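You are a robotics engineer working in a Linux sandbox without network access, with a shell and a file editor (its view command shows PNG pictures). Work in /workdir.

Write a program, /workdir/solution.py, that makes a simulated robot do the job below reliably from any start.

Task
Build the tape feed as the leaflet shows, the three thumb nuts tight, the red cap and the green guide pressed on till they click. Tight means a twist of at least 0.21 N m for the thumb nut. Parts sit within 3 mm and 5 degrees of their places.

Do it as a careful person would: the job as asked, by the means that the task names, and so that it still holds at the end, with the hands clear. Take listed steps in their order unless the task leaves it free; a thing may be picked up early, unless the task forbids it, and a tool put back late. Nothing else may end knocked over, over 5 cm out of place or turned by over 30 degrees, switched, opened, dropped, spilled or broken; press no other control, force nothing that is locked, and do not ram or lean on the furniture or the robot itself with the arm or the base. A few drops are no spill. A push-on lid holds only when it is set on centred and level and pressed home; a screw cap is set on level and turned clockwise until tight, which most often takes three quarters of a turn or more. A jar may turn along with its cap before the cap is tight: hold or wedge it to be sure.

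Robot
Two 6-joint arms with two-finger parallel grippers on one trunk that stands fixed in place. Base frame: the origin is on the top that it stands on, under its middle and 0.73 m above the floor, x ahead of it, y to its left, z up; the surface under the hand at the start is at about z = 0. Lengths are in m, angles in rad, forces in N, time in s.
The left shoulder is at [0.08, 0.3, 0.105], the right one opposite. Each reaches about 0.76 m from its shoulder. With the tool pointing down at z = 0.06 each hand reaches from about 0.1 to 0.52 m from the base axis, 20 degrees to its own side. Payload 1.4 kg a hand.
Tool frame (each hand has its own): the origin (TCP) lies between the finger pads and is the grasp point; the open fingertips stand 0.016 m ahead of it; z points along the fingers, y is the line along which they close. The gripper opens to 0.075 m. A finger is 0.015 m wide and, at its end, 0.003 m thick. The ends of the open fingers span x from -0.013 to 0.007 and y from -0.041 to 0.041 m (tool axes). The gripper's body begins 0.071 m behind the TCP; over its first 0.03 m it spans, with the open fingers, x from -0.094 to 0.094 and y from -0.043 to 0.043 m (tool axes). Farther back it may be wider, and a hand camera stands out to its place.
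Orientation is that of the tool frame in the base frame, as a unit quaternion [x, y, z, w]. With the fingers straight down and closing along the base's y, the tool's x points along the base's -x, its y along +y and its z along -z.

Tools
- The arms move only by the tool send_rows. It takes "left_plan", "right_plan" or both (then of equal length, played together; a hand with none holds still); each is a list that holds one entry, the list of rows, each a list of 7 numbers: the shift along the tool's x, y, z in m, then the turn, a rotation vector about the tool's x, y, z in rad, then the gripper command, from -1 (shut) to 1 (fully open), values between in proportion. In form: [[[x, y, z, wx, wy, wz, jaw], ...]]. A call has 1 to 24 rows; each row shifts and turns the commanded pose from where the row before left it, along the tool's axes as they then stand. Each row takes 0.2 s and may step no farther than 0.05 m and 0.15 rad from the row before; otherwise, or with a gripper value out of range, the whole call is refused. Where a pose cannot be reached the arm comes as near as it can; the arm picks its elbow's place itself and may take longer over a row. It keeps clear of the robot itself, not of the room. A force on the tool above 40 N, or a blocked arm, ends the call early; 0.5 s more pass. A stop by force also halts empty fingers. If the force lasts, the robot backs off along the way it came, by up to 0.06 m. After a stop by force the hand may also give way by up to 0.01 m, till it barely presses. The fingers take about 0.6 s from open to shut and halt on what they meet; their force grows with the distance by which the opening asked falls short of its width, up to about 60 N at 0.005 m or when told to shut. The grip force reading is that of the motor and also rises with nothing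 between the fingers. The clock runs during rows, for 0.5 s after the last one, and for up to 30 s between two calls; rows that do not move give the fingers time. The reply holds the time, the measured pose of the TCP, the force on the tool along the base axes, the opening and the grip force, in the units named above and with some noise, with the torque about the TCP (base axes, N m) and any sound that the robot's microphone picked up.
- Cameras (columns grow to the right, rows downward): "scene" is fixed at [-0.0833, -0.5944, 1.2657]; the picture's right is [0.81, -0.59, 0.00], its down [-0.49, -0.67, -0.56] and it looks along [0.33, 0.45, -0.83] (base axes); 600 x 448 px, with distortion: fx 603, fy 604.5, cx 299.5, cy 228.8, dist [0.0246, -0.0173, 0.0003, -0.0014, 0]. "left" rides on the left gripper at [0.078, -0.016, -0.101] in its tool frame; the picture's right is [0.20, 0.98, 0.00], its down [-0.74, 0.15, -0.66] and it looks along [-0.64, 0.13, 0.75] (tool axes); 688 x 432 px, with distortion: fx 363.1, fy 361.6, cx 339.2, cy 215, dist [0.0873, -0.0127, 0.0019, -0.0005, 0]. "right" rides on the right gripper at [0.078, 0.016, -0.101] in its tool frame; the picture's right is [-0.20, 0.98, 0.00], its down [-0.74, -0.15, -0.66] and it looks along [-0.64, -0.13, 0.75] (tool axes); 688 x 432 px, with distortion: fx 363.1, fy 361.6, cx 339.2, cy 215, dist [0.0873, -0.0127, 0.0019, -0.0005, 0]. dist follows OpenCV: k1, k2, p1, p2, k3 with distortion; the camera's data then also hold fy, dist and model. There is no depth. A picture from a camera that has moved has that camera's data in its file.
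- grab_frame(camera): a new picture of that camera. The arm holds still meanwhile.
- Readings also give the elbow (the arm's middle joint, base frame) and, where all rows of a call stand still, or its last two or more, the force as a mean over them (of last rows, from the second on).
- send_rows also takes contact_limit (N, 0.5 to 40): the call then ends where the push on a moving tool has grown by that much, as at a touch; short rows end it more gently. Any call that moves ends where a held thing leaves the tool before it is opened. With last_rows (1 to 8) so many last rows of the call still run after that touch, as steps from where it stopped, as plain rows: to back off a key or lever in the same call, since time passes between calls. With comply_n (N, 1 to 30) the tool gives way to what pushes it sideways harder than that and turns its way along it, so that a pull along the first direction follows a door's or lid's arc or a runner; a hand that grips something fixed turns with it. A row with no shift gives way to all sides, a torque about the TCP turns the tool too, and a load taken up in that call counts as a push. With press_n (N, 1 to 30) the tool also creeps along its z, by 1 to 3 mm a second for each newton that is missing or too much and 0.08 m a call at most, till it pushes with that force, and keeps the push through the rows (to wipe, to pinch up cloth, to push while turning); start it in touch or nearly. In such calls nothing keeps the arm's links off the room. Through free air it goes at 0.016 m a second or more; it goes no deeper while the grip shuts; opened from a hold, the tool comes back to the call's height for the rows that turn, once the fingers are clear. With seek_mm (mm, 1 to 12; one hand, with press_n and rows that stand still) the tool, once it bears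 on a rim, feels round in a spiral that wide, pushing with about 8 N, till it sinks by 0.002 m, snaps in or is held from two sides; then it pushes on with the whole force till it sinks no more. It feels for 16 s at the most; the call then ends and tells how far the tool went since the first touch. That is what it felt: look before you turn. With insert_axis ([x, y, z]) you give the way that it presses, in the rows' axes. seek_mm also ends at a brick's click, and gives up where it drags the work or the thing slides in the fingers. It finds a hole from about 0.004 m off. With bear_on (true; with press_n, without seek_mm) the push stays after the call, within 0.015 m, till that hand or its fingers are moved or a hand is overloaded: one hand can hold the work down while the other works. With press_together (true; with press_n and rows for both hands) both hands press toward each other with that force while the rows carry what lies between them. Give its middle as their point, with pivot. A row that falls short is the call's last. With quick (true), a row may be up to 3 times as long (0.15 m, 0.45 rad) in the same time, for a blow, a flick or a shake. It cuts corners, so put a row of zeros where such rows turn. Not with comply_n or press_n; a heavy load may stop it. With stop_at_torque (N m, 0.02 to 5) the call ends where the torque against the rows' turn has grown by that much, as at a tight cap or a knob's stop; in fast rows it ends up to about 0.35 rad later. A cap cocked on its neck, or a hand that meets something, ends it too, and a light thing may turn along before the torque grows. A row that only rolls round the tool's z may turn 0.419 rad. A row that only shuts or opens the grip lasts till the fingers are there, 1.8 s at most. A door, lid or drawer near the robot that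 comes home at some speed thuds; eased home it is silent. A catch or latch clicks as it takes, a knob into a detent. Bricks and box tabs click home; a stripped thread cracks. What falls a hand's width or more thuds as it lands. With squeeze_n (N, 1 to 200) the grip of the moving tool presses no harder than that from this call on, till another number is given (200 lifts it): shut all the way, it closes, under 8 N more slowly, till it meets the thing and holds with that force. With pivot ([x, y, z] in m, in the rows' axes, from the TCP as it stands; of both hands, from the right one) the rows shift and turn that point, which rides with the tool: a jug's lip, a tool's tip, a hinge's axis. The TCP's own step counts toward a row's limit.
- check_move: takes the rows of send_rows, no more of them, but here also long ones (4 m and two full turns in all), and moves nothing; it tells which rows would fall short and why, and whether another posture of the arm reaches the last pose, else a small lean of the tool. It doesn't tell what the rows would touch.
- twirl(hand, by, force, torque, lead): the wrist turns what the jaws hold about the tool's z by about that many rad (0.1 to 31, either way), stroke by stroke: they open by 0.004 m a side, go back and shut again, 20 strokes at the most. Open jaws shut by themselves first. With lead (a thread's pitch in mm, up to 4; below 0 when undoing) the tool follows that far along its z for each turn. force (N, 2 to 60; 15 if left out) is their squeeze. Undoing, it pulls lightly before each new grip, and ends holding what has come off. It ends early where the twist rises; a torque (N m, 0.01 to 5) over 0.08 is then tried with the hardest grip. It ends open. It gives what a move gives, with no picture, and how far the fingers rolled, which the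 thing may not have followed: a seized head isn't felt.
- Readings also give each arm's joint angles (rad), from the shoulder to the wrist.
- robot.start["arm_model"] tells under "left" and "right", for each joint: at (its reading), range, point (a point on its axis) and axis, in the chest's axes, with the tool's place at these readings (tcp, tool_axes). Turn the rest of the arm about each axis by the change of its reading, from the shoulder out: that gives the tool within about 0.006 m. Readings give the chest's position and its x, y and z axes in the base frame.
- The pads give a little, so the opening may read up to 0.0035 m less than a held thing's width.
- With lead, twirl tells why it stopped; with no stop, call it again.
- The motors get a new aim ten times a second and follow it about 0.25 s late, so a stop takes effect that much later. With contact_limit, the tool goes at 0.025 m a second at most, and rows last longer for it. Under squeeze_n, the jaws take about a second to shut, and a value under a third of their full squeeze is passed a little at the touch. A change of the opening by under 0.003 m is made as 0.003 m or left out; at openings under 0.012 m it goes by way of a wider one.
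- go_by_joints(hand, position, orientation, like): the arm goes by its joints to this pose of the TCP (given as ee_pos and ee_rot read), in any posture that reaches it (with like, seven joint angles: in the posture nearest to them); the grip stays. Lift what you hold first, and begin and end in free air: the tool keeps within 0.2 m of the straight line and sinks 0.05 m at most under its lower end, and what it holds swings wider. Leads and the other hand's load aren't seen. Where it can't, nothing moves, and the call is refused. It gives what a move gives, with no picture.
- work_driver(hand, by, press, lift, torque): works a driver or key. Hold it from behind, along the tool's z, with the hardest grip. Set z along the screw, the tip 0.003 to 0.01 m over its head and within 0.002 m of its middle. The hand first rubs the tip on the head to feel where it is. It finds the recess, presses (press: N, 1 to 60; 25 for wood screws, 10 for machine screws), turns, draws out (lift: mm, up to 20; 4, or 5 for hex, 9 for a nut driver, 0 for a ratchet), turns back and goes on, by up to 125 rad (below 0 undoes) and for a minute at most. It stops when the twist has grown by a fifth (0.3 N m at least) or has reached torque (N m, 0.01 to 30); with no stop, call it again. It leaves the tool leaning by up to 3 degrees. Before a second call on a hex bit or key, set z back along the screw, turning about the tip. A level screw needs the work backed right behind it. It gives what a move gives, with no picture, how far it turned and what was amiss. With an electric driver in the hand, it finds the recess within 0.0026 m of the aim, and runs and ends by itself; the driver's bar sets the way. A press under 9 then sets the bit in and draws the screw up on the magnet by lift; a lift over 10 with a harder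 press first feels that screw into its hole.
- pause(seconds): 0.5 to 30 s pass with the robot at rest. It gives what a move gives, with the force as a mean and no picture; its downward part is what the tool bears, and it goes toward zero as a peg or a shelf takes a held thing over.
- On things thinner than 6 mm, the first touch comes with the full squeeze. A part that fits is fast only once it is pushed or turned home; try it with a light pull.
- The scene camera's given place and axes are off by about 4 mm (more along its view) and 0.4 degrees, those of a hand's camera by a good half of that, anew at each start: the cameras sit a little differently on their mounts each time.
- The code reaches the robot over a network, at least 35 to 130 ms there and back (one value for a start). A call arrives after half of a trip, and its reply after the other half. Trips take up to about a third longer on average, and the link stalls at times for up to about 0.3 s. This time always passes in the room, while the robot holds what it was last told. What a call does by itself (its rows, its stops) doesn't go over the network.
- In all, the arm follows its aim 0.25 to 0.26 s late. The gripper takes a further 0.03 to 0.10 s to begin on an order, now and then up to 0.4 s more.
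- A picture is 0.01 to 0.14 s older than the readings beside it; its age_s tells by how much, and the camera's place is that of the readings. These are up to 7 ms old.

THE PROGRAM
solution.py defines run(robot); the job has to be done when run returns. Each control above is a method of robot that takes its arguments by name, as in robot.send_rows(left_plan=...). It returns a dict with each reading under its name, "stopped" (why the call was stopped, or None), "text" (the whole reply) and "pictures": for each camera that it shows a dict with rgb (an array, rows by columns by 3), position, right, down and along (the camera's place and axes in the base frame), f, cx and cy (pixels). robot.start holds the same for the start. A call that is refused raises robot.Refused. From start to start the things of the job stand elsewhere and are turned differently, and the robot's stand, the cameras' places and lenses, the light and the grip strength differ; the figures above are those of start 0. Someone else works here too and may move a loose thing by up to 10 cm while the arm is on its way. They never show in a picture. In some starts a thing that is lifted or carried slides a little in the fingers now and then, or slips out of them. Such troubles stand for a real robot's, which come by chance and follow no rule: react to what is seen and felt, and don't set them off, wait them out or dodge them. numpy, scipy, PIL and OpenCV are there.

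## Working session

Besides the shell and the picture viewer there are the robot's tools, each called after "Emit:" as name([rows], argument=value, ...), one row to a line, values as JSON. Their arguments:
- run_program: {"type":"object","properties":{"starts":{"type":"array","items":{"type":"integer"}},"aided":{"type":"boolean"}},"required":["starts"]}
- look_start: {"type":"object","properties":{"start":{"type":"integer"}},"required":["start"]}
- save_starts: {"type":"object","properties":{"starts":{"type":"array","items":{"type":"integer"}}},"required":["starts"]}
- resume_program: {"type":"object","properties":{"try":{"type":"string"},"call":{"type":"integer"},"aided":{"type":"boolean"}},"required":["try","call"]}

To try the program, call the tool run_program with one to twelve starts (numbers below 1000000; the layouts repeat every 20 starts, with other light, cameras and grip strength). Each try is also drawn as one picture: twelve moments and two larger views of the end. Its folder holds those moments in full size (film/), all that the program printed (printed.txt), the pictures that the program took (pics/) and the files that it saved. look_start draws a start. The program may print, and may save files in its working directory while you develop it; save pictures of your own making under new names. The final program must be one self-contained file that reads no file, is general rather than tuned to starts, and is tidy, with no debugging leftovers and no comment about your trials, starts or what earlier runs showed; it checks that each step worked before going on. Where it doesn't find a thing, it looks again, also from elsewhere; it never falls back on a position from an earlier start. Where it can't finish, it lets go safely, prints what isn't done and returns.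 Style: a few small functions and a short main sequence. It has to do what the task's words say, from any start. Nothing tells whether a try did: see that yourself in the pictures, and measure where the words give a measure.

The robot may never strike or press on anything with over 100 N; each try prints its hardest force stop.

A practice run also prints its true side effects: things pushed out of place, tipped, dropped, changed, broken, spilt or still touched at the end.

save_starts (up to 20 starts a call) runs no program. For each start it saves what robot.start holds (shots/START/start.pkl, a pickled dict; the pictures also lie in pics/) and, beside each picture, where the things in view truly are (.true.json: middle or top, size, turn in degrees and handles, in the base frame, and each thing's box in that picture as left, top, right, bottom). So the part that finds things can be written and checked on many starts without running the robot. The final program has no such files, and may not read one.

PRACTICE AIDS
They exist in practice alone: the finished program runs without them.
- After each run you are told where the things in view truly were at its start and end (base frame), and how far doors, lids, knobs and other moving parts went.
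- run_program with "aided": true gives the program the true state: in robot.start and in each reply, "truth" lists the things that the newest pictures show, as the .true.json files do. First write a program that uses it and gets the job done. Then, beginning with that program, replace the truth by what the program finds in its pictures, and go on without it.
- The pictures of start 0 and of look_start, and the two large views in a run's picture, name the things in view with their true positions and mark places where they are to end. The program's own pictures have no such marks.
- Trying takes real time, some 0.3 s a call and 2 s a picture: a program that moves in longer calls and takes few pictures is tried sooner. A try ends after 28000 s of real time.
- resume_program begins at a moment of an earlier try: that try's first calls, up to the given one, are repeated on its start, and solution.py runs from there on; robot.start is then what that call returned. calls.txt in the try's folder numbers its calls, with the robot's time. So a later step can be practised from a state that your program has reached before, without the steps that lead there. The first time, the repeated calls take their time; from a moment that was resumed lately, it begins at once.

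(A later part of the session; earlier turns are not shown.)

```bash
cd /workdir; wc -l dev/src/*.py; cat tmp/tail_full.py
```

```text
   13 dev/src/00_head.py
  164 dev/src/10_geom.py
  114 dev/src/20_shapes.py
  126 dev/src/30_vision.py
  253 dev/src/40_arm.py
   44 dev/src/50_find.py
  139 dev/src/55_parts.py
   99 dev/src/60_bench.py
  138 dev/src/70_plan.py
  347 dev/src/80_skills.py
   79 dev/src/90_main.py
 1516 total
WALL=2700
```

```bash
cd /workdir; cat dev/src/80_skills.py dev/src/90_main.py
```

```text
# ---------------------------------------------------------------- handling


def travel(bench, arm, goal, jaw=None):
    """Takes a hand to a pose, on the shortest of several paths that clears everything."""
    if bench.working is not arm:
        park(bench, bench.working)
        bench.working = arm
    arm.reset()
    terrain, start, end = bench.terrain(), arm.tool, arm.joints(goal)
    jaw = arm.jaw if jaw is None else jaw

    def risk(aims):
        total = 0
        for a, b in zip([arm.q, *aims], aims):
            count = int(np.abs(b - a).max() / 0.06) + 1
            for q in np.linspace(b, a, count, endpoint=False):
                tool = arm.actual(q, 0, arm.error)
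                room = min([headroom(arm, terrain, tool, max(jaw, arm.width), 6, q)]
                           + [terrain.headroom(carry(part.pose, part.kind.skin[::3]), 8) for part in arm.held(tool)])
                total += (1 + 2000 * max(0.012 - room, 0)) * np.abs(b - a).max() / count
        return total

    paths = []
    for level in (0.1, 0.13, 0.17):
        up, over = (arm.joints(raised(tool, max(level - tool[2, 3], 0))) for tool in (start, goal))
        drawn_in = [np.r_[q[0], arm.overview(0)[1:4], q[4:]] for q in (up, over)]
        paths += [[up, up, over, over, end], [up, *drawn_in, over, over, end]]
    path = min(paths, key=risk)
    arm.lead(path[:2])
    arm.jaw = jaw
    arm.play(path[2:])
    if np.abs(arm.q - end).max() > 0.1:
        raise Setback("the hand did not get there")


def park(bench, arm):
    travel(bench, arm, arm.actual(arm.overview(70), 0, arm.error), 0)


def peer(bench, place, tilt):
    """A picture of a place, taken from near by and from a side where nothing is in the way."""
    terrain, ways = bench.terrain(), []
    for arm, yaw, more in itertools.product(bench.arms, range(0, 360, 20), (0, 15, 30)):
        tool = pointing(place, yaw * DEG, (tilt + more) * DEG) @ pose((0, 0, -0.09))
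        lift = max(0, 0.01 - headroom(arm, terrain, tool, 0, 6))
        q = arm.rough_joints(raised(tool, lift))
        if lift < 0.05 and arm.slack(q) > 0.06:
            ray = np.linspace(place, (raised(tool, lift) @ arm.mount)[:3, 3], 40)[4:]
            cost = 200 * max(0, 0.012 - terrain.headroom(ray, 4)) + 10 * lift + more / 15 + 0.3 * np.abs(q - arm.q).max()
            ways.append((cost + (arm is not bench.working), arm, raised(tool, lift)))
    _, arm, tool = min(ways, key=lambda way: way[0], default=(0, bench.working, None))
    if ways:
        travel(bench, arm, tool, 0)
    return bench.look(arm)


def close_in(bench, arm, part, pick):
    """Brings the open hand over a part; returns the part and the stance as they are from close by."""
    for _ in range(3):
        planned = part.pose @ pick.grasp
        back = raised(planned @ pose((0, 0, -0.03)), 0.02)
        lift = 5 * MM - headroom(arm, bench.terrain(), back, pick.opening, 4)
        travel(bench, arm, raised(back, max(lift, 0)), pick.opening)
        view = bench.look(arm)
        if part.mounted:
            break
        bench.review(view)
        seen = [other for other in bench.loose if other.kind is part.kind and norm(other.place - part.place) < 0.015]
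        if not seen or not (pick := pick_stance(arm, bench.around(part := seen[0]), part, pick.grasp, 5.5 * MM)):
            raise Setback(f"the {part.kind.name} does not lie as expected")
        off = twist(planned, part.pose @ pick.grasp)
        if norm(off[:3]) < 4 * MM and norm(off[3:]) < 10 * DEG:
            break
    return part, pick


def take_hold(bench, move):
    arm, bench.last_seen = move.arm, move.part.place
    part, pick = close_in(bench, arm, replace(move.part), move.pick)
    goal = raised(part.pose @ pick.grasp, pick.lift)
    over = pose(0.035 * unit((0, 0, 1) - goal[:3, 1] * goal[2, 1])) @ goal
    arm.jaw = pick.opening
    arm.settle(over, 1.5 * MM, 2)
    arm.slide(over, goal, 0.4)
    bench.loose = [other for other in bench.loose if not same_place(other, part)]
    arm.heard = ""
    arm.set_jaw(0)
    arm.send(squeeze_n=part.kind.squeeze)
    pad = part.pose @ pick.grasp @ PAD
    slip = twist(pad, arm.tool @ PAD) * (1, 0, 1, 0, 1, 0)
    arm.kind, arm.hold = part.kind, PAD @ inv(pad @ step(slip)) @ part.pose
    check_hold(arm)


def spans(arm, kind):
    return abs(arm.width - kind.width * MM + MM) < 3.5 * MM


def check_hold(arm):
    if not spans(arm, kind := arm.kind):
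        let_go(arm, kind, 0.045)
        raise Setback(f"the {kind.name} is not in the fingers")


def let_go(arm, kind, rise):
    arm.release(max(arm.width, kind.width * MM) + LET_GO)
    arm.send()
    arm.rise(rise)


def spot_in_hand(bench, arm):
    """Takes a picture; returns the pose in which it shows the held part between the fingers, and how sure that is."""
    check_hold(arm)
    view = bench.look(arm, arm.held(arm.tool))
    frame, around = view.tool @ PAD, bodies_of(bench.built)

    def fitted(x, z, pitch):
        part = Part(arm.kind, frame @ pose((x * MM, 0, z * MM), (0, pitch * DEG, 0)) @ inv(PAD) @ arm.hold)
        match = fit(part.bodies, frame, spread_of((2, 0.4, 2), (1.5, 3, 1.5)), view, around, 8)
        hold = inv(view.tool) @ frame @ step(match.shift) @ inv(frame) @ part.pose
        change = twist(arm.hold, hold)
        return hold, match.support - 10 * norm(change[:3]) - 0.2 * norm(change[3:])

    best = fitted(0, 0, 0)
    if best[1] < 0.6:
        others = [fitted(*start) for start in itertools.product((-5, 0, 5), (0, 5), (-30, -15, 0, 15, 30))]
        best = max([best, *others], key=lambda pair: pair[1])
    return best


def line_up(bench, arm, seat, put, above, within):
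    """Brings the held part just over its seat; returns the stance for the way in which it is really held."""
    for _ in range(3):
        like = max(seat.kind.alike, key=lambda like: np.trace(like.T @ put.grasp @ arm.hold))
        travel(bench, arm, raised(seat.pose @ like @ inv(arm.hold), seat.depth + 0.02))
        hold, _ = spot_in_hand(bench, arm)
        change = twist(arm.hold, hold)
        if norm(change[:3]) < 6 * MM and norm(change[3:]) < 8 * DEG:
            arm.settle(raised(seat.pose @ like @ inv(hold), seat.depth + above), within, 3)
            return replace(put, grasp=like @ inv(hold))
        arm.hold = hold
        if not (put := put_stance(arm, bench.terrain(), seat, inv(hold))):
            break
    raise Setback(f"the {seat.kind.name} has slid in the fingers")


def lower(arm, goal, low):
    """Lowers the held part to a height over its seat; returns by how much it falls short."""
    high = (arm.tool - goal)[2, 3]
    if high > low:
        arm.slide(raised(goal, high), raised(goal, low), 0.1 if high - low < 0.017 else 0.3)
    return (arm.tool - goal)[2, 3] - low


def dip(arm, seat, goal, side):
    """Tips a corner of the held peg into its socket, draws it against the far walls and sets it upright."""
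    tip = seat.pose[:3, 3] + (0, 0, seat.depth - seat.kind.height / 2)
    along = unit(unit(goal[:3, 2] * (1, 1, 0)) + side * goal[:3, 1])
    across = np.cross((0, 0, 1), along)
    way = [pose(tip + (ahead * along + aside * across + (0, 0, up)) * MM, tilt * DEG * across)
           @ pose(-tip) @ raised(goal, seat.depth) for ahead, aside, up, tilt in
           [(-3.5, 0, 7, 17), (-3.5, 0, 2, 17), (-3.5, 0, -4, 17), (-2, 4, -4, 17), (0, -4, -4, 17), (3, 4, -4, 17),
            (6, -3, -4, 17), (8, 0, -4, 17), (7, 0, -5, 8), (5, 0, -6, 0), (2, 2, -7, -2), (0, -2, -7, 0), (0, 0, -7, 0)]]
    arm.settle(way[0], 1.2 * MM, 2)
    arm.follow(way, 0.3)


def enter(arm, seat, goal, attempt):
    """Sets the held part on the tip of its pin and, if it does not sink, feels round with a light push."""
    low, short = seat.depth - 7 * MM, 2.5 * MM if seat.kind not in FAST else 4 * MM
    if seat.kind is GUIDE:
        dip(arm, seat, goal, (-1) ** attempt)
    elif lower(arm, goal, low) > short:
        arm.follow([pose((2 + 0.8 * attempt) * MM * np.sin(a / 6) * np.array([np.cos(a), np.sin(a), 0])) @ raised(goal, low)
                    for a in np.linspace(0, 6 * np.pi, 22)])
    return (arm.tool - goal)[2, 3] - low < short + 0.5 * MM


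def stroke(arm, seat, goal):
    """Poses of the tool round a nut, clockwise, from as far back to as far on as the arm gets."""
    tools = np.array([seat.pose @ pose(turn=(0, 0, -angle)) @ inv(seat.pose) @ goal for angle in np.arange(-32, 33) / 8])
    barred = arm.slack(arm.rough_joints(tools)) < 0.04
    barred[32] = False
    return tools[~barred & (barred.cumsum() == barred.cumsum()[32])]


def turn(arm, tools, pace=3, **options):
    """Goes along a stroke, from the pose that the tool is nearest to."""
    tools = tools[np.abs(arm.rough_joints(tools) - arm.q).max(1).argmin():]
    return arm.follow([arm.tool, *tools[::-pace][::-1]], pace, quick=pace > 1, **options)


def start_thread(arm, seat, goal):
    """Turns the nut on the tip of its pin; tells whether it then holds against a light pull."""
    turn(arm, stroke(arm, seat, raised(goal, seat.depth - 7 * MM)), 1)
    before = arm.tool
    arm.rise(7 * MM)
    return (arm.tool - before)[2, 3] < 3 * MM


def twist_home(arm, seat, way):
    """Turns a snug nut on in small steps with the hardest grip; tells whether it withstood the full twist."""
    arm.send(squeeze_n=60)
    twists = []
    for angle in np.arange(1, min(3 * len(way), 30)) / 25:
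        arm.play([arm.joints(seat.pose @ pose(turn=(0, 0, -angle)) @ inv(seat.pose) @ way[0]) + arm.bias])
        twists.append(arm.twist)
        if arm.twist > 0.38 or sum(twists[-12:]) > 12 * 0.29:
            return True
        if len(twists) > 5 and max(twists) < 0.1:
            break
    return False


def tighten(arm, seat):
    """Runs the held nut down stroke by stroke; tells whether it came tight."""
    tools = seat.pose @ NUT.alike @ NUT.grasps[1, 0]
    way = stroke(arm, seat, tools[np.abs(arm.rough_joints(tools) - arm.q).max(1).argmin()])
    snug = seat.holds(*arm.held(arm.tool))
    for _ in range(int(600 / len(way))):
        arm.release(NUT.width * MM + ROOMY)
        turn(arm, way[::-1])
        arm.set_jaw(0)
        if snug and twist_home(arm, seat, way):
            return True
        snug = not snug and (turn(arm, way, squeeze_n=35, stop_at_torque=0.15)["stopped"] or arm.twist > 0.12)
        if not snug and not spans(arm, NUT):
            break
    return False


def mount(bench, arm, seat, put):
    """Threads the held part on its pin, or into its socket."""
    if seat.kind is NUT:
        first = stroke(arm, seat, raised(seat.pose @ put.grasp, seat.depth))[:3][-1]
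        put = replace(put, grasp=inv(seat.pose) @ raised(first, -seat.depth))
    for attempt in range(4):
        put = line_up(bench, arm, seat, put, {GUIDE: 10, BRIDGE: 8}.get(seat.kind, 4) * MM, 0.8 * MM)
        goal = seat.pose @ put.grasp
        sank = enter(arm, seat, goal, attempt)
        if seat.kind is NUT:
            if start_thread(arm, seat, goal):
                return put
        elif sank or arm.clicked:
            hold, support = spot_in_hand(bench, arm)
            if support < 0.6 or seat.bears(Part(seat.kind, arm.tool @ hold)) or arm.clicked:
                return put
        arm.rise(0.02)
    raise Setback(f"the {seat.kind.name} does not go on")


def find_on_seat(bench, view, seat):
    """The part that the view shows on a seat, or higher up on its pin, or None."""
    around = placed(FIXTURE) + bodies_of(bench.built)
    spread = spread_of((3, 3, 0.7) if seat.kind is REEL else (0.6, 0.6, 3), (2, 2, 1))
    best = Part(seat.kind, seat.pose, 0.45)
    for height in np.arange(0, seat.depth, 4 * MM):
        start = raised(seat.pose, height)
        match = fit(Part(seat.kind, start).bodies, start, spread, view, around)
        if match.length > 40 and match.support > best.score + 0.1 * (height > 0):
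            best = Part(seat.kind, start @ step(match.shift), match.support, mounted=True)
    return best if best.mounted else None


def centre(bench, arm, seat):
    """Shifts the held part, which no pin guides, to the middle of its seat."""
    for _ in range(3):
        part = find_on_seat(bench, bench.look(arm, arm.held(arm.tool)), seat)
        if not part or seat.offset(part)[0] < 1.2 * MM:
            break
        arm.settle(pose(seat.pose[:3, 3] - part.place + (0, 0, MM)) @ arm.tool, 0.7 * MM, 3)


def drive_home(bench, arm, seat, put):
    """Takes a mounted part down to its seat; tells whether it is fast there, as far as it has to be."""
    if seat.kind in FAST:
        with suppress(Setback):
            if seat.kind is NUT:
                return tighten(arm, seat)
            if not arm.clicked:
                arm.press(28)
        return arm.clicked
    goal = raised(arm.tool, (seat.pose @ put.grasp - arm.tool)[2, 3])
    if lower(arm, goal, put.lift) > 4 * MM:
        arm.settle(raised(goal, put.lift), 1.4 * MM, 2)
        if (arm.tool - goal)[2, 3] - put.lift > max(seat.depth - 12 * MM, 8 * MM):
            raise Setback(f"the {seat.kind.name} has missed its pin")
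    if seat.kind is REEL:
        centre(bench, arm, seat)
    return True


def install(bench, move):
    arm, seat, put = move.arm, move.seat, move.put
    if not (move.part.mounted and seat.bears(move.part)):
        arm.rise(0.03)
        put = mount(bench, arm, seat, put)
    fast = drive_home(bench, arm, seat, put)
    let_go(arm, seat.kind, 0.02)
    part = find_on_seat(bench, bench.look(arm, [Part(seat.kind, seat.pose)]), seat)
    arm.rise(max(0, seat.pose[2, 3] + seat.depth + 0.035 - arm.tool[2, 3]))
    for tilt in (10, 30):
        if not (part and seat.holds(part)):
            part = find_on_seat(bench, peer(bench, seat.pose[:3, 3], tilt), seat) or part
    if fast and (seat.holds(part) if part else seat.kind in FAST):
        return bench.built.append(Part(seat.kind, part.pose if seat.kind is REEL else seat.pose))
    bench.loose += [part] if part else []
    bench.last_seen = seat.pose[:3, 3] * (1, 1, 0)
    raise Setback(f"the {seat.kind.name} is not home")


def set_aside(bench, arm, seat, put):
    put = line_up(bench, arm, seat, put, 12 * MM, 2.5 * MM)
    lower(arm, seat.pose @ put.grasp, put.lift)
    let_go(arm, seat.kind, 0.045)
    bench.loose.append(Part(seat.kind, seat.pose, 0.6))


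def free_hand(bench):
    """Sets down whatever the working hand still holds."""
    arm = bench.working
    if not arm.kind:
        return
    bench.last_seen = arm.tool[:3, 3] * (1, 1, 0)
    check_hold(arm)
    terrain, part = bench.terrain(), arm.held(arm.tool)[0]
    arm.rise(max(0, 0.02 - terrain.headroom(carry(part.pose, part.kind.skin))))
    for spare in spare_seats(terrain, part, part.place, pose(turn=part.pose[:3, :3])):
        if put := put_stance(arm, terrain, spare, inv(arm.hold)):
            return set_aside(bench, arm, spare, put)
    arm.rise(min(0, 2 * MM - terrain.headroom(carry(arm.tool @ arm.hold, part.kind.skin))))
    let_go(arm, part.kind, 0.045)


def search(bench, kind, tilt):
    """Looks over the table, first where a part was last seen, until all parts of a kind are known."""
    if bench.vain_searches.count(kind) > 2:
        return
    grid = [np.array([x, y, 0]) for x in (-0.13, 0.1) for y in np.arange(-0.45, 0.5, 0.15)]
    places = [bench.last_seen, *sorted(grid, key=lambda place: norm(place - bench.last_seen))]
    for place in [part.place for part in bench.loose if {kind, part.kind} == {RUBBER, ROLLER}] + places:
        if bench.lacks(kind):
            bench.review(peer(bench, place, tilt))
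    bench.vain_searches += [kind] * bench.lacks(kind)


# ---------------------------------------------------------------- the job


def on(pin, kind, foot):
    x, y, top = PINS[pin]
    return Seat(kind, pose(np.array([x, y, foot]) * MM) @ inv(kind.foot), (top - foot) * MM)


ROLLER_PINS, PILLARS = ("far pin", "middle pin", "near pin"), ("far pillar", "near pillar")
LEAFLET_STEPS = [
    [*(on(pin, SPACER, DECK) for pin in ROLLER_PINS), on("spindle", RING, DECK)],
    [on("spindle", PLATTER, DECK + 10)],
    [on("spindle", REEL, DECK + 13)],
    [on("spindle", COVER, DECK + 20)],
    [on("middle pin", RUBBER, DECK + 10)],
    [on("far pin", ROLLER, DECK + 10), on("near pin", ROLLER, DECK + 10)],
    [on(pin, SLEEVE, DECK) for pin in PILLARS],
    [Seat(BRIDGE, pose((0, -0.048, (DECK + 42) * MM)), (PINS["far pillar"][2] - DECK - 38) * MM)],
    [on("spindle", NUT, DECK + 49), *(on(pin, NUT, DECK + 46) for pin in PILLARS)],
    [Seat(GUIDE, pose((0, -0.152, (DECK + 19.5) * MM)), 10 * MM), on("middle pin", CAP, DECK + 46)],
]


def parts_for(bench, seat):
    parts = [part for part in bench.loose if part.kind is seat.kind]
    return [part for part in parts if part.mounted and seat.covers(part)] or [part for part in parts if not part.mounted]


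def next_move(bench, seat, tilt):
    """The easiest move towards a seat; failing that, after a closer look, one that clears a neighbour away."""
    search(bench, seat.kind, tilt)
    for doubtful in [None, *parts_for(bench, seat)]:
        if doubtful:
            bench.review(peer(bench, doubtful.place, tilt))
        if move := cheapest(plan(bench, part, seat) for part in parts_for(bench, seat)):
            return move
    pairs = itertools.product([*parts_for(bench, seat), Part(seat.kind, seat.pose)], bench.loose)
    for part, other in sorted(pairs, key=lambda pair: gap(*pair)):
        later = next(later for seats in LEAFLET_STEPS for later in seats if later.kind is other.kind)
        if other is not part and not other.mounted and gap(part, other) < 0.08 and (move := plan(bench, other, later, False)):
            return move
    raise Setback(f"there is no way to the {seat.kind.name}")


def empty_seats(bench, seats):
    return [seat for seat in seats if not any(map(seat.covers, bench.built))]


def fill(bench, seats):
    """Fills the seats of one step of the leaflet; tells whether that worked."""
    for tilt in [20, 0, 35] * (3 + 2 * len(seats)):
        if not (seats := empty_seats(bench, seats)):
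            break
        try:
            free_hand(bench)
            move = next_move(bench, seats[0], tilt)
            take_hold(bench, move)
            if move.seat is seats[0]:
                install(bench, move)
            else:
                move.arm.rise(0.03)
                set_aside(bench, move.arm, move.seat, move.put)
        except Setback as setback:
            print(f"Trying anew: {setback}.")
            bench.working.mishaps.append(bench.working.q)
            seats.append(seats.pop(0))
    return not empty_seats(bench, seats)


def run(robot):
    bench = Bench(robot)
    done = all(fill(bench, seats) for seats in LEAFLET_STEPS)
    for tidy_up in (free_hand, free_hand, lambda bench: park(bench, bench.working)):
        with suppress(Setback):
            tidy_up(bench)
    left = [seat.kind.name for seats in LEAFLET_STEPS for seat in empty_seats(bench, seats)]
    print("The tape feed is built." if done else f"Not built in: {', '.join(left)}.")
```

```bash
cd /workdir; cat dev/src/00_head.py dev/src/20_shapes.py dev/src/40_arm.py
```

```text
"""Builds the tape feed with two arms, guided by the hand cameras."""
import itertools
from contextlib import suppress
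from copy import deepcopy
from dataclasses import dataclass, replace

import cv2
import numpy as np
from numpy.linalg import norm
from scipy.optimize import least_squares
from scipy.spatial import ConvexHull
from scipy.spatial.transform import Rotation


# ---------------------------------------------------------------- the work and the hand, in mm

# Colours as log(red / green), log(blue / green) and log brightness against the wood.
PAINTS = {"wood": (0.13, -0.25, 0), "table": (-0.23, -0.15, -0.42), "plate": (-0.07, 0.07, -0.47),
          "light": (0, 0, 0.3), "black": (0, 0.03, -1.0), "blue": (-0.45, 0.47, -0.5), "brass": (0.23, -0.95, -0.4),
          "brown": (0.47, -0.35, -0.75), "rust": (0.8, -0.36, -0.8), "red": (0.98, -0.02, -0.5), "green": (-0.46, -0.34, -0.4)}
SHADED = {"wood": (0.19, -0.33, -0.7), "table": (-0.26, -0.18, -0.9), "light": (0, -0.06, -0.2)}

# All poses are given in the frame of the base plate, which lies on the table under the plate's middle.
DECK = 21
BOARD = box((-84.5, 190), (-470, 470), (0, 9.2))
PLATE = box((-64.8, 64.8), (-171.5, 171.5), (9.2, DECK))
BOARD.hue, PLATE.hue = PAINTS["wood"][:2], PAINTS["plate"][:2]
SOCKET = box((-10.3, 10.3), (-162.3, -141.7), (DECK, 32.6))
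PINS = {"spindle": (0, 108, 80.3), "far pillar": (0, 22, 77), "near pillar": (0, -118, 77),
        "far pin": (11, -13, 69.9), "middle pin": (-11, -48, 75.8), "near pin": (11, -83, 69.9)}
FIXTURE = [BOARD, PLATE, SOCKET, *(disc(3.97, DECK, z, chamfer=1.3, at=(x, y)) for x, y, z in PINS.values())]
STAND = [box((50, 186), (-410, -220), (9.2, 15)), *(box((52, 118), (y - 4, y + 4), (15, 25)) for y in (-260, -370)),
         *(disc(3.5, 15, 33, at=(160, y)) for y in (-255, -315))]
LEAFLET = Solid([(x, y, z) for x, z in ((199, 0), (348, 272), (400, 0)) for y in (-211, 211)])
# In the robot's own frame: the camera's pole and the feet of the arms.
FEET = [disc(55, 0, 500), *(solid for y in (-300, 300) for solid in
                            (box((20, 92), (y - 105, y + 105), (0, 8)), disc(40, 0, 350, at=(60, y))))]

# Cross sections of a finger in the tool's frame: z, back and front x, inner and outer y.
SECTIONS = [(16, -1.9, 6.1, 0, 2.5), (14, -7.1, 6.1, 0, 3.2), (-11.3, -29.4, 6.1, 0.8, 7.6),
            (-53.2, -67.7, 6.1, 3.9, 25.1), (-58, -100, 8, 3, 29), (-75, -100, 8, 3, 29)]
FINGERS = {side: joined(*(Solid([(x, side * y, z) for z, *rest in pair for x in rest[:2] for y in rest[2:]], rounded=True)
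                          for pair in zip(SECTIONS, SECTIONS[1:]))) for side in (1, -1)}
PALM = [box((-94, 10), (-50, 50), (-101, -71)), disc(34, -210, -101, at=(-44, 0)),
        Solid([(x, y, z) for x, z in ((-10, -101), (-10, -150), (87, -92), (101, -108), (75, -140)) for y in (-35, 35)])]
WRIST = box((-140, -44), (-32, 32), (-200, -132))       # the motor there does not roll with the hand
PAD = pose((0, 0, 0.01))


def fingers(width, tool=EYE, sections=5):
    return [(solid, tool @ pose((0, side * width / 2, 0))) for side in (1, -1) for solid in FINGERS[side][:sections]]


def spins(count, tilt=0.0, span=2 * np.pi):
    return [pose(turn=(0, 0, yaw)) @ pose(turn=(tilt, 0, 0)) for yaw in np.arange(count) * span / count]


@dataclass(eq=False)
class Kind:
    """A sort of part. Its solids stand on z = 0; a part's pose is that of its middle."""
    name: str
    solids: list
    paints: tuple       # its colours, the main one first
    rests: list         # the attitudes in which it can lie on level ground
    alike: list         # turns that leave it the same
    width: float        # between the fingers, in mm
    pinch: tuple        # x and z of the point between the pads, which close along x, in mm
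    count: int = 1
    squeeze: float = 55     # N

    def __post_init__(self):
        self.height = max(solid.corners[:, 2].max() for solid in self.solids)
        self.foot = pose((0, 0, -self.height / 2))
        for solid in self.solids[:2] if len(self.paints) > 1 else self.solids:
            solid.hue = PAINTS[self.paints[0]][:2]
        self.skin = carry(self.foot, np.vstack([solid.skin(max(3 * MM, solid.radius / 12)) for solid in self.solids]))
        self.radius = norm(self.skin, axis=1).max()
        self.alike = np.array(self.alike)
        pinch = np.array([self.pinch[0], 0, self.pinch[1]]) * MM
        self.grasps = {(side, n): self.foot @ pointing(pinch, side * np.pi / 2, n * 7.5 * DEG) @ inv(PAD)
                       for side in ((1, -1) if pinch[0] or len(self.alike) == 1 else (1,)) for n in range(-20, 21)}


UPRIGHT, UPENDED, LYING = [EYE], spins(1, np.pi), spins(12, np.pi / 2)
ROUND = spins(24)
ROD = dict(rests=UPRIGHT + LYING[:6], alike=ROUND + spins(24, np.pi))
ROLLER_SOLIDS = [disc(14.95, 24, 26, 4.45, faces=[1]), disc(14.95, 0, 2, 4.45, faces=[-1]), disc(12.45, 2, 24)]
ROLLER_SOLIDS[2].edges = joined(*map(deepcopy, ROLLER_SOLIDS))[2].edges

SPACER = Kind("spacer", [disc(8.88, 0, 10, 4.45)], ("brass",), **ROD, width=18, pinch=(0, 8), count=3)
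RING = Kind("brake ring", [disc(19, 0, 10, 4.45)], ("brown",), **ROD, width=38, pinch=(0, 8), squeeze=30)
PLATTER = Kind("platter", joined(disc(7.8, 3, 19, 4.45, faces=[1]), disc(58, 0, 3)), ("light",), UPRIGHT, ROUND, 16, (0, 12))
REEL = Kind("reel", [disc(50, 0, 19, 28)], ("light",), UPRIGHT, ROD["alike"], 24, (38, 13), squeeze=30)
COVER = Kind("cover", joined(disc(12.9, 15, 29, 4.2, faces=[1]), disc(52, 12.5, 15), disc(24, 0, 12.5)), ("blue",),
             UPRIGHT, ROUND, 26, (0, 23.5))
ROLLER = Kind("guide roller", ROLLER_SOLIDS, ("light", "rust"), **ROD, width=30, pinch=(0, 23), count=2)
RUBBER = replace(ROLLER, name="rubber roller", count=1)
SLEEVE = Kind("sleeve", [disc(7.9, 0, 38, 4.45)], ("black",), **ROD, width=16, pinch=(0, 30), count=2)
BRIDGE = Kind("bridge", [box((-22, 22), (-84, 84), (0, 8), [(x, y + 48, 8, 4.5, 1) for x, y, _ in list(PINS.values())[1:]])],
              ("light",), spins(24), UPRIGHT, 44, (0, 7.5))
NUT = Kind("thumb nut", joined(disc(14.45, 5, 14, 4.2, faces=[1]), disc(9, 0, 5, 4.2, faces=[-1])), ("brass",),
           UPRIGHT + UPENDED, ROUND, 29, (0, 11), count=3)
CAP = Kind("red cap", [disc(7.8, 0, 16, 4, chamfer=3, faces=[-1])], ("red", "rust"),
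           UPRIGHT + UPENDED + LYING + spins(12, 0.75 * np.pi), ROUND, 16, (0, 9))
GUIDE = Kind("green guide", joined(box((-13, 13), (-9, 9), (10, 20)), box((-5, 5), (-5, 5), (0, 10)),
                                   *(box(xs, (-8.5, 8.5), (20, 36)) for xs in ((2.2, 7.8), (-7.8, -2.2)))), ("green",),
             spins(18, np.pi / 2), spins(2), 26, (0, 17))
KINDS = [PLATTER, BRIDGE, REEL, ROLLER, COVER, RING, NUT, SPACER, CAP, GUIDE, SLEEVE]
FAST = (NUT, CAP, GUIDE)        # these are screwed or pressed on


@dataclass(eq=False)
class Part:
    kind: Kind
    pose: np.ndarray
    score: float = 0
    mounted: bool = False       # on its pin or in its socket, but not yet home

    @property
    def bodies(self):
        return placed(self.kind.solids, self.pose @ self.kind.foot)

    @property
    def place(self):
        return self.pose[:3, 3]



# ---------------------------------------------------------------- the arms

OPEN = 0.075
LAG = np.array([3.5, 8, 7, 4.5, 4.5, 4]) * 1e-3     # by which friction keeps a moving joint behind its aim
# Standard deviations of what the readings miss: joint zeros, sag, play, the stand, the tool, and a local rest.
UNKNOWN = np.r_[[0.03] * 6, [0.02] * 6, [0.003] * 6, 0.01, 0.01, 0.004, 0.01, 0.01, 0.02,
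                [0.0007] * 3, [0.003] * 3, [0.0005] * 3, [0.002] * 3]
FLIP = np.diag([-1.0, 1, -1])


class Setback(Exception):
    """A step did not work; it is planned anew from what is seen."""


class Chain:
    """Kinematics of an arm: a swing, three joints in one plane, the wrist's yaw and its roll."""

    def __init__(self, model, chest):
        at, self.limits, points, axes = (np.delete(model[k], 2, 0) for k in ("at", "range", "point", "axis"))
        wrist = points[5] + axes[5] * ((points[4] - points[5]) @ axes[5])
        flat = [complex(p[2], norm((p - points[0])[:2])) for p in (*points[1:4], wrist)]
        self.foot = points[0] * (1, 1, 0) + chest
        self.shoulder = flat[0]
        self.links = np.diff(flat) * np.exp(-1j * np.cumsum(at[1:4]))
        self.limits += (0.025, -0.025)
        self.limits[2, 0] = 0.3 - np.angle(self.links[1] / self.links[0])
        self.wrist = np.array(model["tool_axes"]) @ (wrist - model["tcp"])

    def forward(self, q):
        flat = self.shoulder + self.links @ np.exp(1j * np.cumsum(q[1:4]))
        swing = pose(self.foot, (0, 0, -q[0])) @ pose((flat.imag, 0, flat.real), (0, q[1:4].sum() - np.pi, 0))
        hand = pose(turn=(q[4] - np.pi / 2, 0, 0)) @ pose(turn=(0, 0, q[5])) @ pose(-FLIP @ self.wrist, FLIP)
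        return swing @ hand

    def joints(self, tool):
        """Joint angles for one pose or many; out of reach, those of the stretched arm."""
        x, y, z = (tool[..., :3, :3] @ self.wrist + tool[..., :3, 3] - self.foot).T
        swing = -np.arctan2(y, x)
        rows = (tool[..., :3, :3] @ FLIP).T
        level = (rows[:, 0] + 1j * rows[:, 1]) * np.exp(1j * swing)
        pitch = np.arctan2(level[2].real, rows[2, 2]) + np.pi
        upper, fore, last = self.links
        span = z + 1j * np.hypot(x, y) - self.shoulder - last * np.exp(1j * pitch)
        bend = (abs(span) ** 2 - abs(upper) ** 2 - abs(fore) ** 2) / (2 * abs(upper * fore))
        elbow = np.arccos(np.clip(bend, -1, 1)) - np.angle(fore / upper)
        lift = np.angle(span / (upper + fore * np.exp(1j * elbow)))
        return np.array([swing, lift, elbow, pitch - lift - elbow, np.arccos(np.clip(level[2].imag, -1, 1)),
                         np.arctan2(level[0].imag, level[1].imag)]).T

    def levers(self, q):
        """The torque of the hand's weight about each joint, as a share of the largest."""
        heights = [carry(self.forward(q + d), np.array([-0.02, 0, -0.13]))[2] for d in np.eye(7, 6) * 1e-4]
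        return (heights[:6] - heights[6]) / 1e-4 / 0.3


def find_mount(view, told, width):
    """The camera's pose on the hand, from where its view shows the fingers."""
    def fitted(shift):
        view.camera = told @ pose(np.array(shift) * MM)
        match = fit(fingers(width, sections=3), view.camera, spread_of(5, 0.3), view, reach=12)
        return match.support, view.camera @ inv(step(match.shift))

    return max(map(fitted, itertools.product((-4, 0, 4), (-4, 0, 4), (-6, 0, 6))), key=lambda pair: pair[0])[1]


class Arm:
    """An arm with its camera. A Kalman filter learns from every picture where the tool truly is."""

    def __init__(self, robot, side):
        self.robot, self.side = robot, side
        self.chain = Chain(robot.start["arm_model"][side], robot.start["chest position"])
        self.error, self.doubt = np.zeros(len(UNKNOWN)), np.diag(UNKNOWN ** 2)
        self.base, self.jaw, self.bias, self.rows, self.heard = EYE, OPEN, np.zeros(6), [], ""
        self.kind = self.hold = None        # of the held part, and its pose in the tool's frame
        self.mishaps = []                   # postures in which a step went wrong
        self.note(robot.start)
        self.command = self.seen_at = self.q
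        view = View(robot.start["pictures"][side])
        self.told_mount = inv(self.chain.forward(self.q)) @ view.read
        self.mount = view.camera = find_mount(view, self.told_mount, self.width)
        grey = np.array([carry(where, solid.middle) for solid, where in fingers(self.width, sections=3)[2::3]])
        grey = view.project(grey)[:, None] + np.mgrid[-15:16:3, -15:16:3].reshape(2, -1).T
        self.gain = 45 / np.median(view.sample(grey), axis=(0, 1))

    def note(self, reply):
        turn = Rotation.from_quat(reply[f"{self.side}_ee_rot"]).as_matrix()
        self.q = self.chain.joints(pose(reply[f"{self.side}_ee_pos"], turn))
        self.width, self.twist = reply[f"{self.side}_width"], reply[f"{self.side}_torque"][2]
        self.reply, self.heard = reply, reply.get("heard") or self.heard
        return reply

    @property
    def clicked(self):
        return "snap" in self.heard or "click" in self.heard

    def posture(self):
        """The joint readings, and to which side the motors take up their play."""
        return self.q, np.clip((self.command - self.q) / 0.005, -1, 1)

    def actual(self, q, play, error):
        q = q + error[:6] + error[6:12] * self.chain.levers(q) + error[12:18] * play
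        return self.base @ step(error[18:24]) @ self.chain.forward(q) @ step(error[24:30] + error[30:])

    @property
    def tool(self):
        return self.actual(*self.posture(), self.error)

    def held(self, tool):
        return [Part(self.kind, tool @ self.hold)] if self.kind else []

    @property
    def limits(self):
        """The lowest and the highest joint readings; the stops lie at true angles."""
        low, high = self.chain.limits.T
        return np.maximum(low, low - self.error[:6]), np.minimum(high, high - self.error[:6])

    def slack(self, q):
        low, high = self.limits
        return np.minimum(q - low, high - q).min(-1)

    def rough_joints(self, tools):
        error = self.error
        tools = inv(self.base @ step(error[18:24])) @ tools @ inv(step(error[24:30] + error[30:]))
        return self.chain.joints(tools) - error[:6]

    def joints(self, tool):
        """The joint readings at which the tool truly has that pose, or comes near it."""
        q = self.rough_joints(tool)
        return np.clip(q - self.error[6:12] * self.chain.levers(q), *self.limits)

    def snap(self):
        view = View(self.robot.grab_frame(camera=self.side)["pictures"][self.side], self.gain)
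        self.q = self.chain.joints(view.read @ inv(self.told_mount))
        view.arm, view.posture, view.width = self, self.posture(), self.width
        return self.aim(view)

    def aim(self, view):
        view.tool = self.actual(*view.posture, self.error)
        view.camera, view.hand = view.tool @ self.mount, fingers(view.width, view.tool)
        return view

    def learn(self, view, measure):
        """Corrects the tool's pose in the view; measure turns its covariance into a Match of the world."""
        fade = np.ones(len(UNKNOWN))
        fade[30:] = np.exp(-norm(view.posture[0] - self.seen_at) / 0.4)
        self.error, self.seen_at = self.error * fade, view.posture[0]
        self.doubt = self.doubt * np.outer(fade, fade) + np.diag((1 - fade ** 2) * UNKNOWN ** 2)
        tool = self.aim(view).tool
        slopes = np.array([twist(tool, self.actual(*view.posture, self.error + d))
                           for d in np.eye(len(UNKNOWN)) * 1e-5]).T / 1e-5
        spread = slopes @ self.doubt @ slopes.T
        match = measure(spread)
        gain = self.doubt @ slopes.T @ np.linalg.inv(spread)
        self.error = self.error + gain @ twist(step(match.shift), EYE)
        self.doubt = self.doubt - gain @ (spread - match.spread) @ gain.T
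        self.aim(view)
        return match

    def align(self, view, landmarks, blockers=()):
        def measure(spread):
            reach = np.clip(1000 * np.sqrt(spread.diagonal() @ (16, 16, 16, 0.3, 0.3, 0.3)), 5, 20)
            return fit(landmarks, view.tool, spread, view, blockers, reach)
        return self.learn(view, measure)

    def lead(self, aims, pace=1.0):
        """Lines up the rows that take the command through the joint aims."""
        for aim in aims:
            for n in itertools.count(1):
                way = [self.chain.forward(q) for q in np.linspace(self.command, aim, n + 1)]
                steps = np.array([twist(a, b) for a, b in zip(way, way[1:])])
                if (norm(steps.reshape(-1, 2, 3), axis=2) < np.array([0.04, 0.14]) * pace).all():
                    break
            self.rows += [[*row, 2 * self.jaw / OPEN - 1] for row in steps.round(9).tolist()]
            self.command = aim

    def send(self, **options):
        rows, self.rows = self.rows, []
        for i in range(0, len(rows), 24):
            reply = self.note(self.robot.send_rows(**{f"{self.side}_plan": [rows[i:i + 24]]}, **options))
            if reply["stopped"] or any("out of reach" in key for key in reply):
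                self.reset()
                if reply["stopped"] and "torque" not in reply["stopped"]:
                    raise Setback(reply["stopped"])
                break
        return reply

    def play(self, aims, pace=1.0, **options):
        self.lead([*aims, aims[-1], aims[-1]], pace)
        return self.send(**options)

    def reset(self):
        """Makes the command known again: it drifts while the arm waits, and some calls move it."""
        tool = self.chain.forward(self.q)
        with suppress(self.robot.Refused):
            self.note(self.robot.go_by_joints(hand=self.side, position=tool[:3, 3].tolist(),
                                              orientation=Rotation.from_matrix(tool[:3, :3]).as_quat().tolist(),
                                              like=self.reply[f"{self.side}_joint angles"]))
            self.command, self.bias = self.chain.joints(tool), np.zeros(6)

    def follow(self, tools, pace=1.0, **options):
        """Moves the tool through poses that lie close together, leading each joint by its lag."""
        aims = np.array([self.joints(tool) for tool in tools]) + self.bias
        moves = np.diff(aims, axis=0)
        ahead = np.clip(5 * moves / (np.abs(moves).max(1, keepdims=True) + 1e-9), -1, 1)
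        led = aims[1:] + ahead * (LAG - self.error[12:18])
        self.lead([*led, led[-1], led[-1], aims[-1]], pace)
        return self.send(**options)

    def slide(self, start, goal, pace=0.5):
        way = twist(start, goal)
        n = int(max(norm(way[:3]) / 0.012, norm(way[3:]) / 0.1)) + 1
        self.follow([start @ step(way * i / n) for i in range(n + 1)], pace)

    def rise(self, height):
        self.slide(self.tool, raised(self.tool, height))

    def settle(self, goal, within, tries):
        """Shakes the joints free of their friction until the tool rests at the goal."""
        aim = self.joints(goal)
        for _ in range(tries):
            if norm((goal - self.tool)[:3, 3] * (1, 1, 0.35)) < within:
                break
            self.play([aim + self.bias + 2 * LAG * s for s in (1, -0.85, 0.7, -0.55, 0.4, -0.2, 0)])
            self.bias = self.bias + 0.5 * np.clip(aim - self.q, -1.5 * LAG, 1.5 * LAG)

    def set_jaw(self, width):
        """Lines up the rows in which the fingers open or shut."""
        self.jaw = min(width, OPEN)
        self.lead([self.command] * 2)

    def release(self, width):
        """Lines up the rows in which the hand stops pushing and then opens."""
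        self.kind = None
        self.lead([self.q] * 2)
        self.set_jaw(width)

    def press(self, force):
        self.lead([self.command] * 10)
        self.send(press_n=force, insert_axis=(-self.tool[2, :3]).tolist())
        self.reset()

    def overview(self, swing):
        """Joint angles at which the camera looks down from high up, the arm swung outward by some degrees."""
        s = 1 if self.side == "left" else -1
        return np.array([-s * swing * DEG, 0.12, 1.62, 1.3, np.pi / 2 - 0.5 * s, 1.42 * s])

    def sweep(self):
        """Stops at postures from which the camera sees this arm's half of the table, then parks."""
        for swing in np.arange(92 if self.side == "left" else 50, -35, -21):
            self.play([self.overview(swing)])
            yield
        self.play([self.overview(70)])
```

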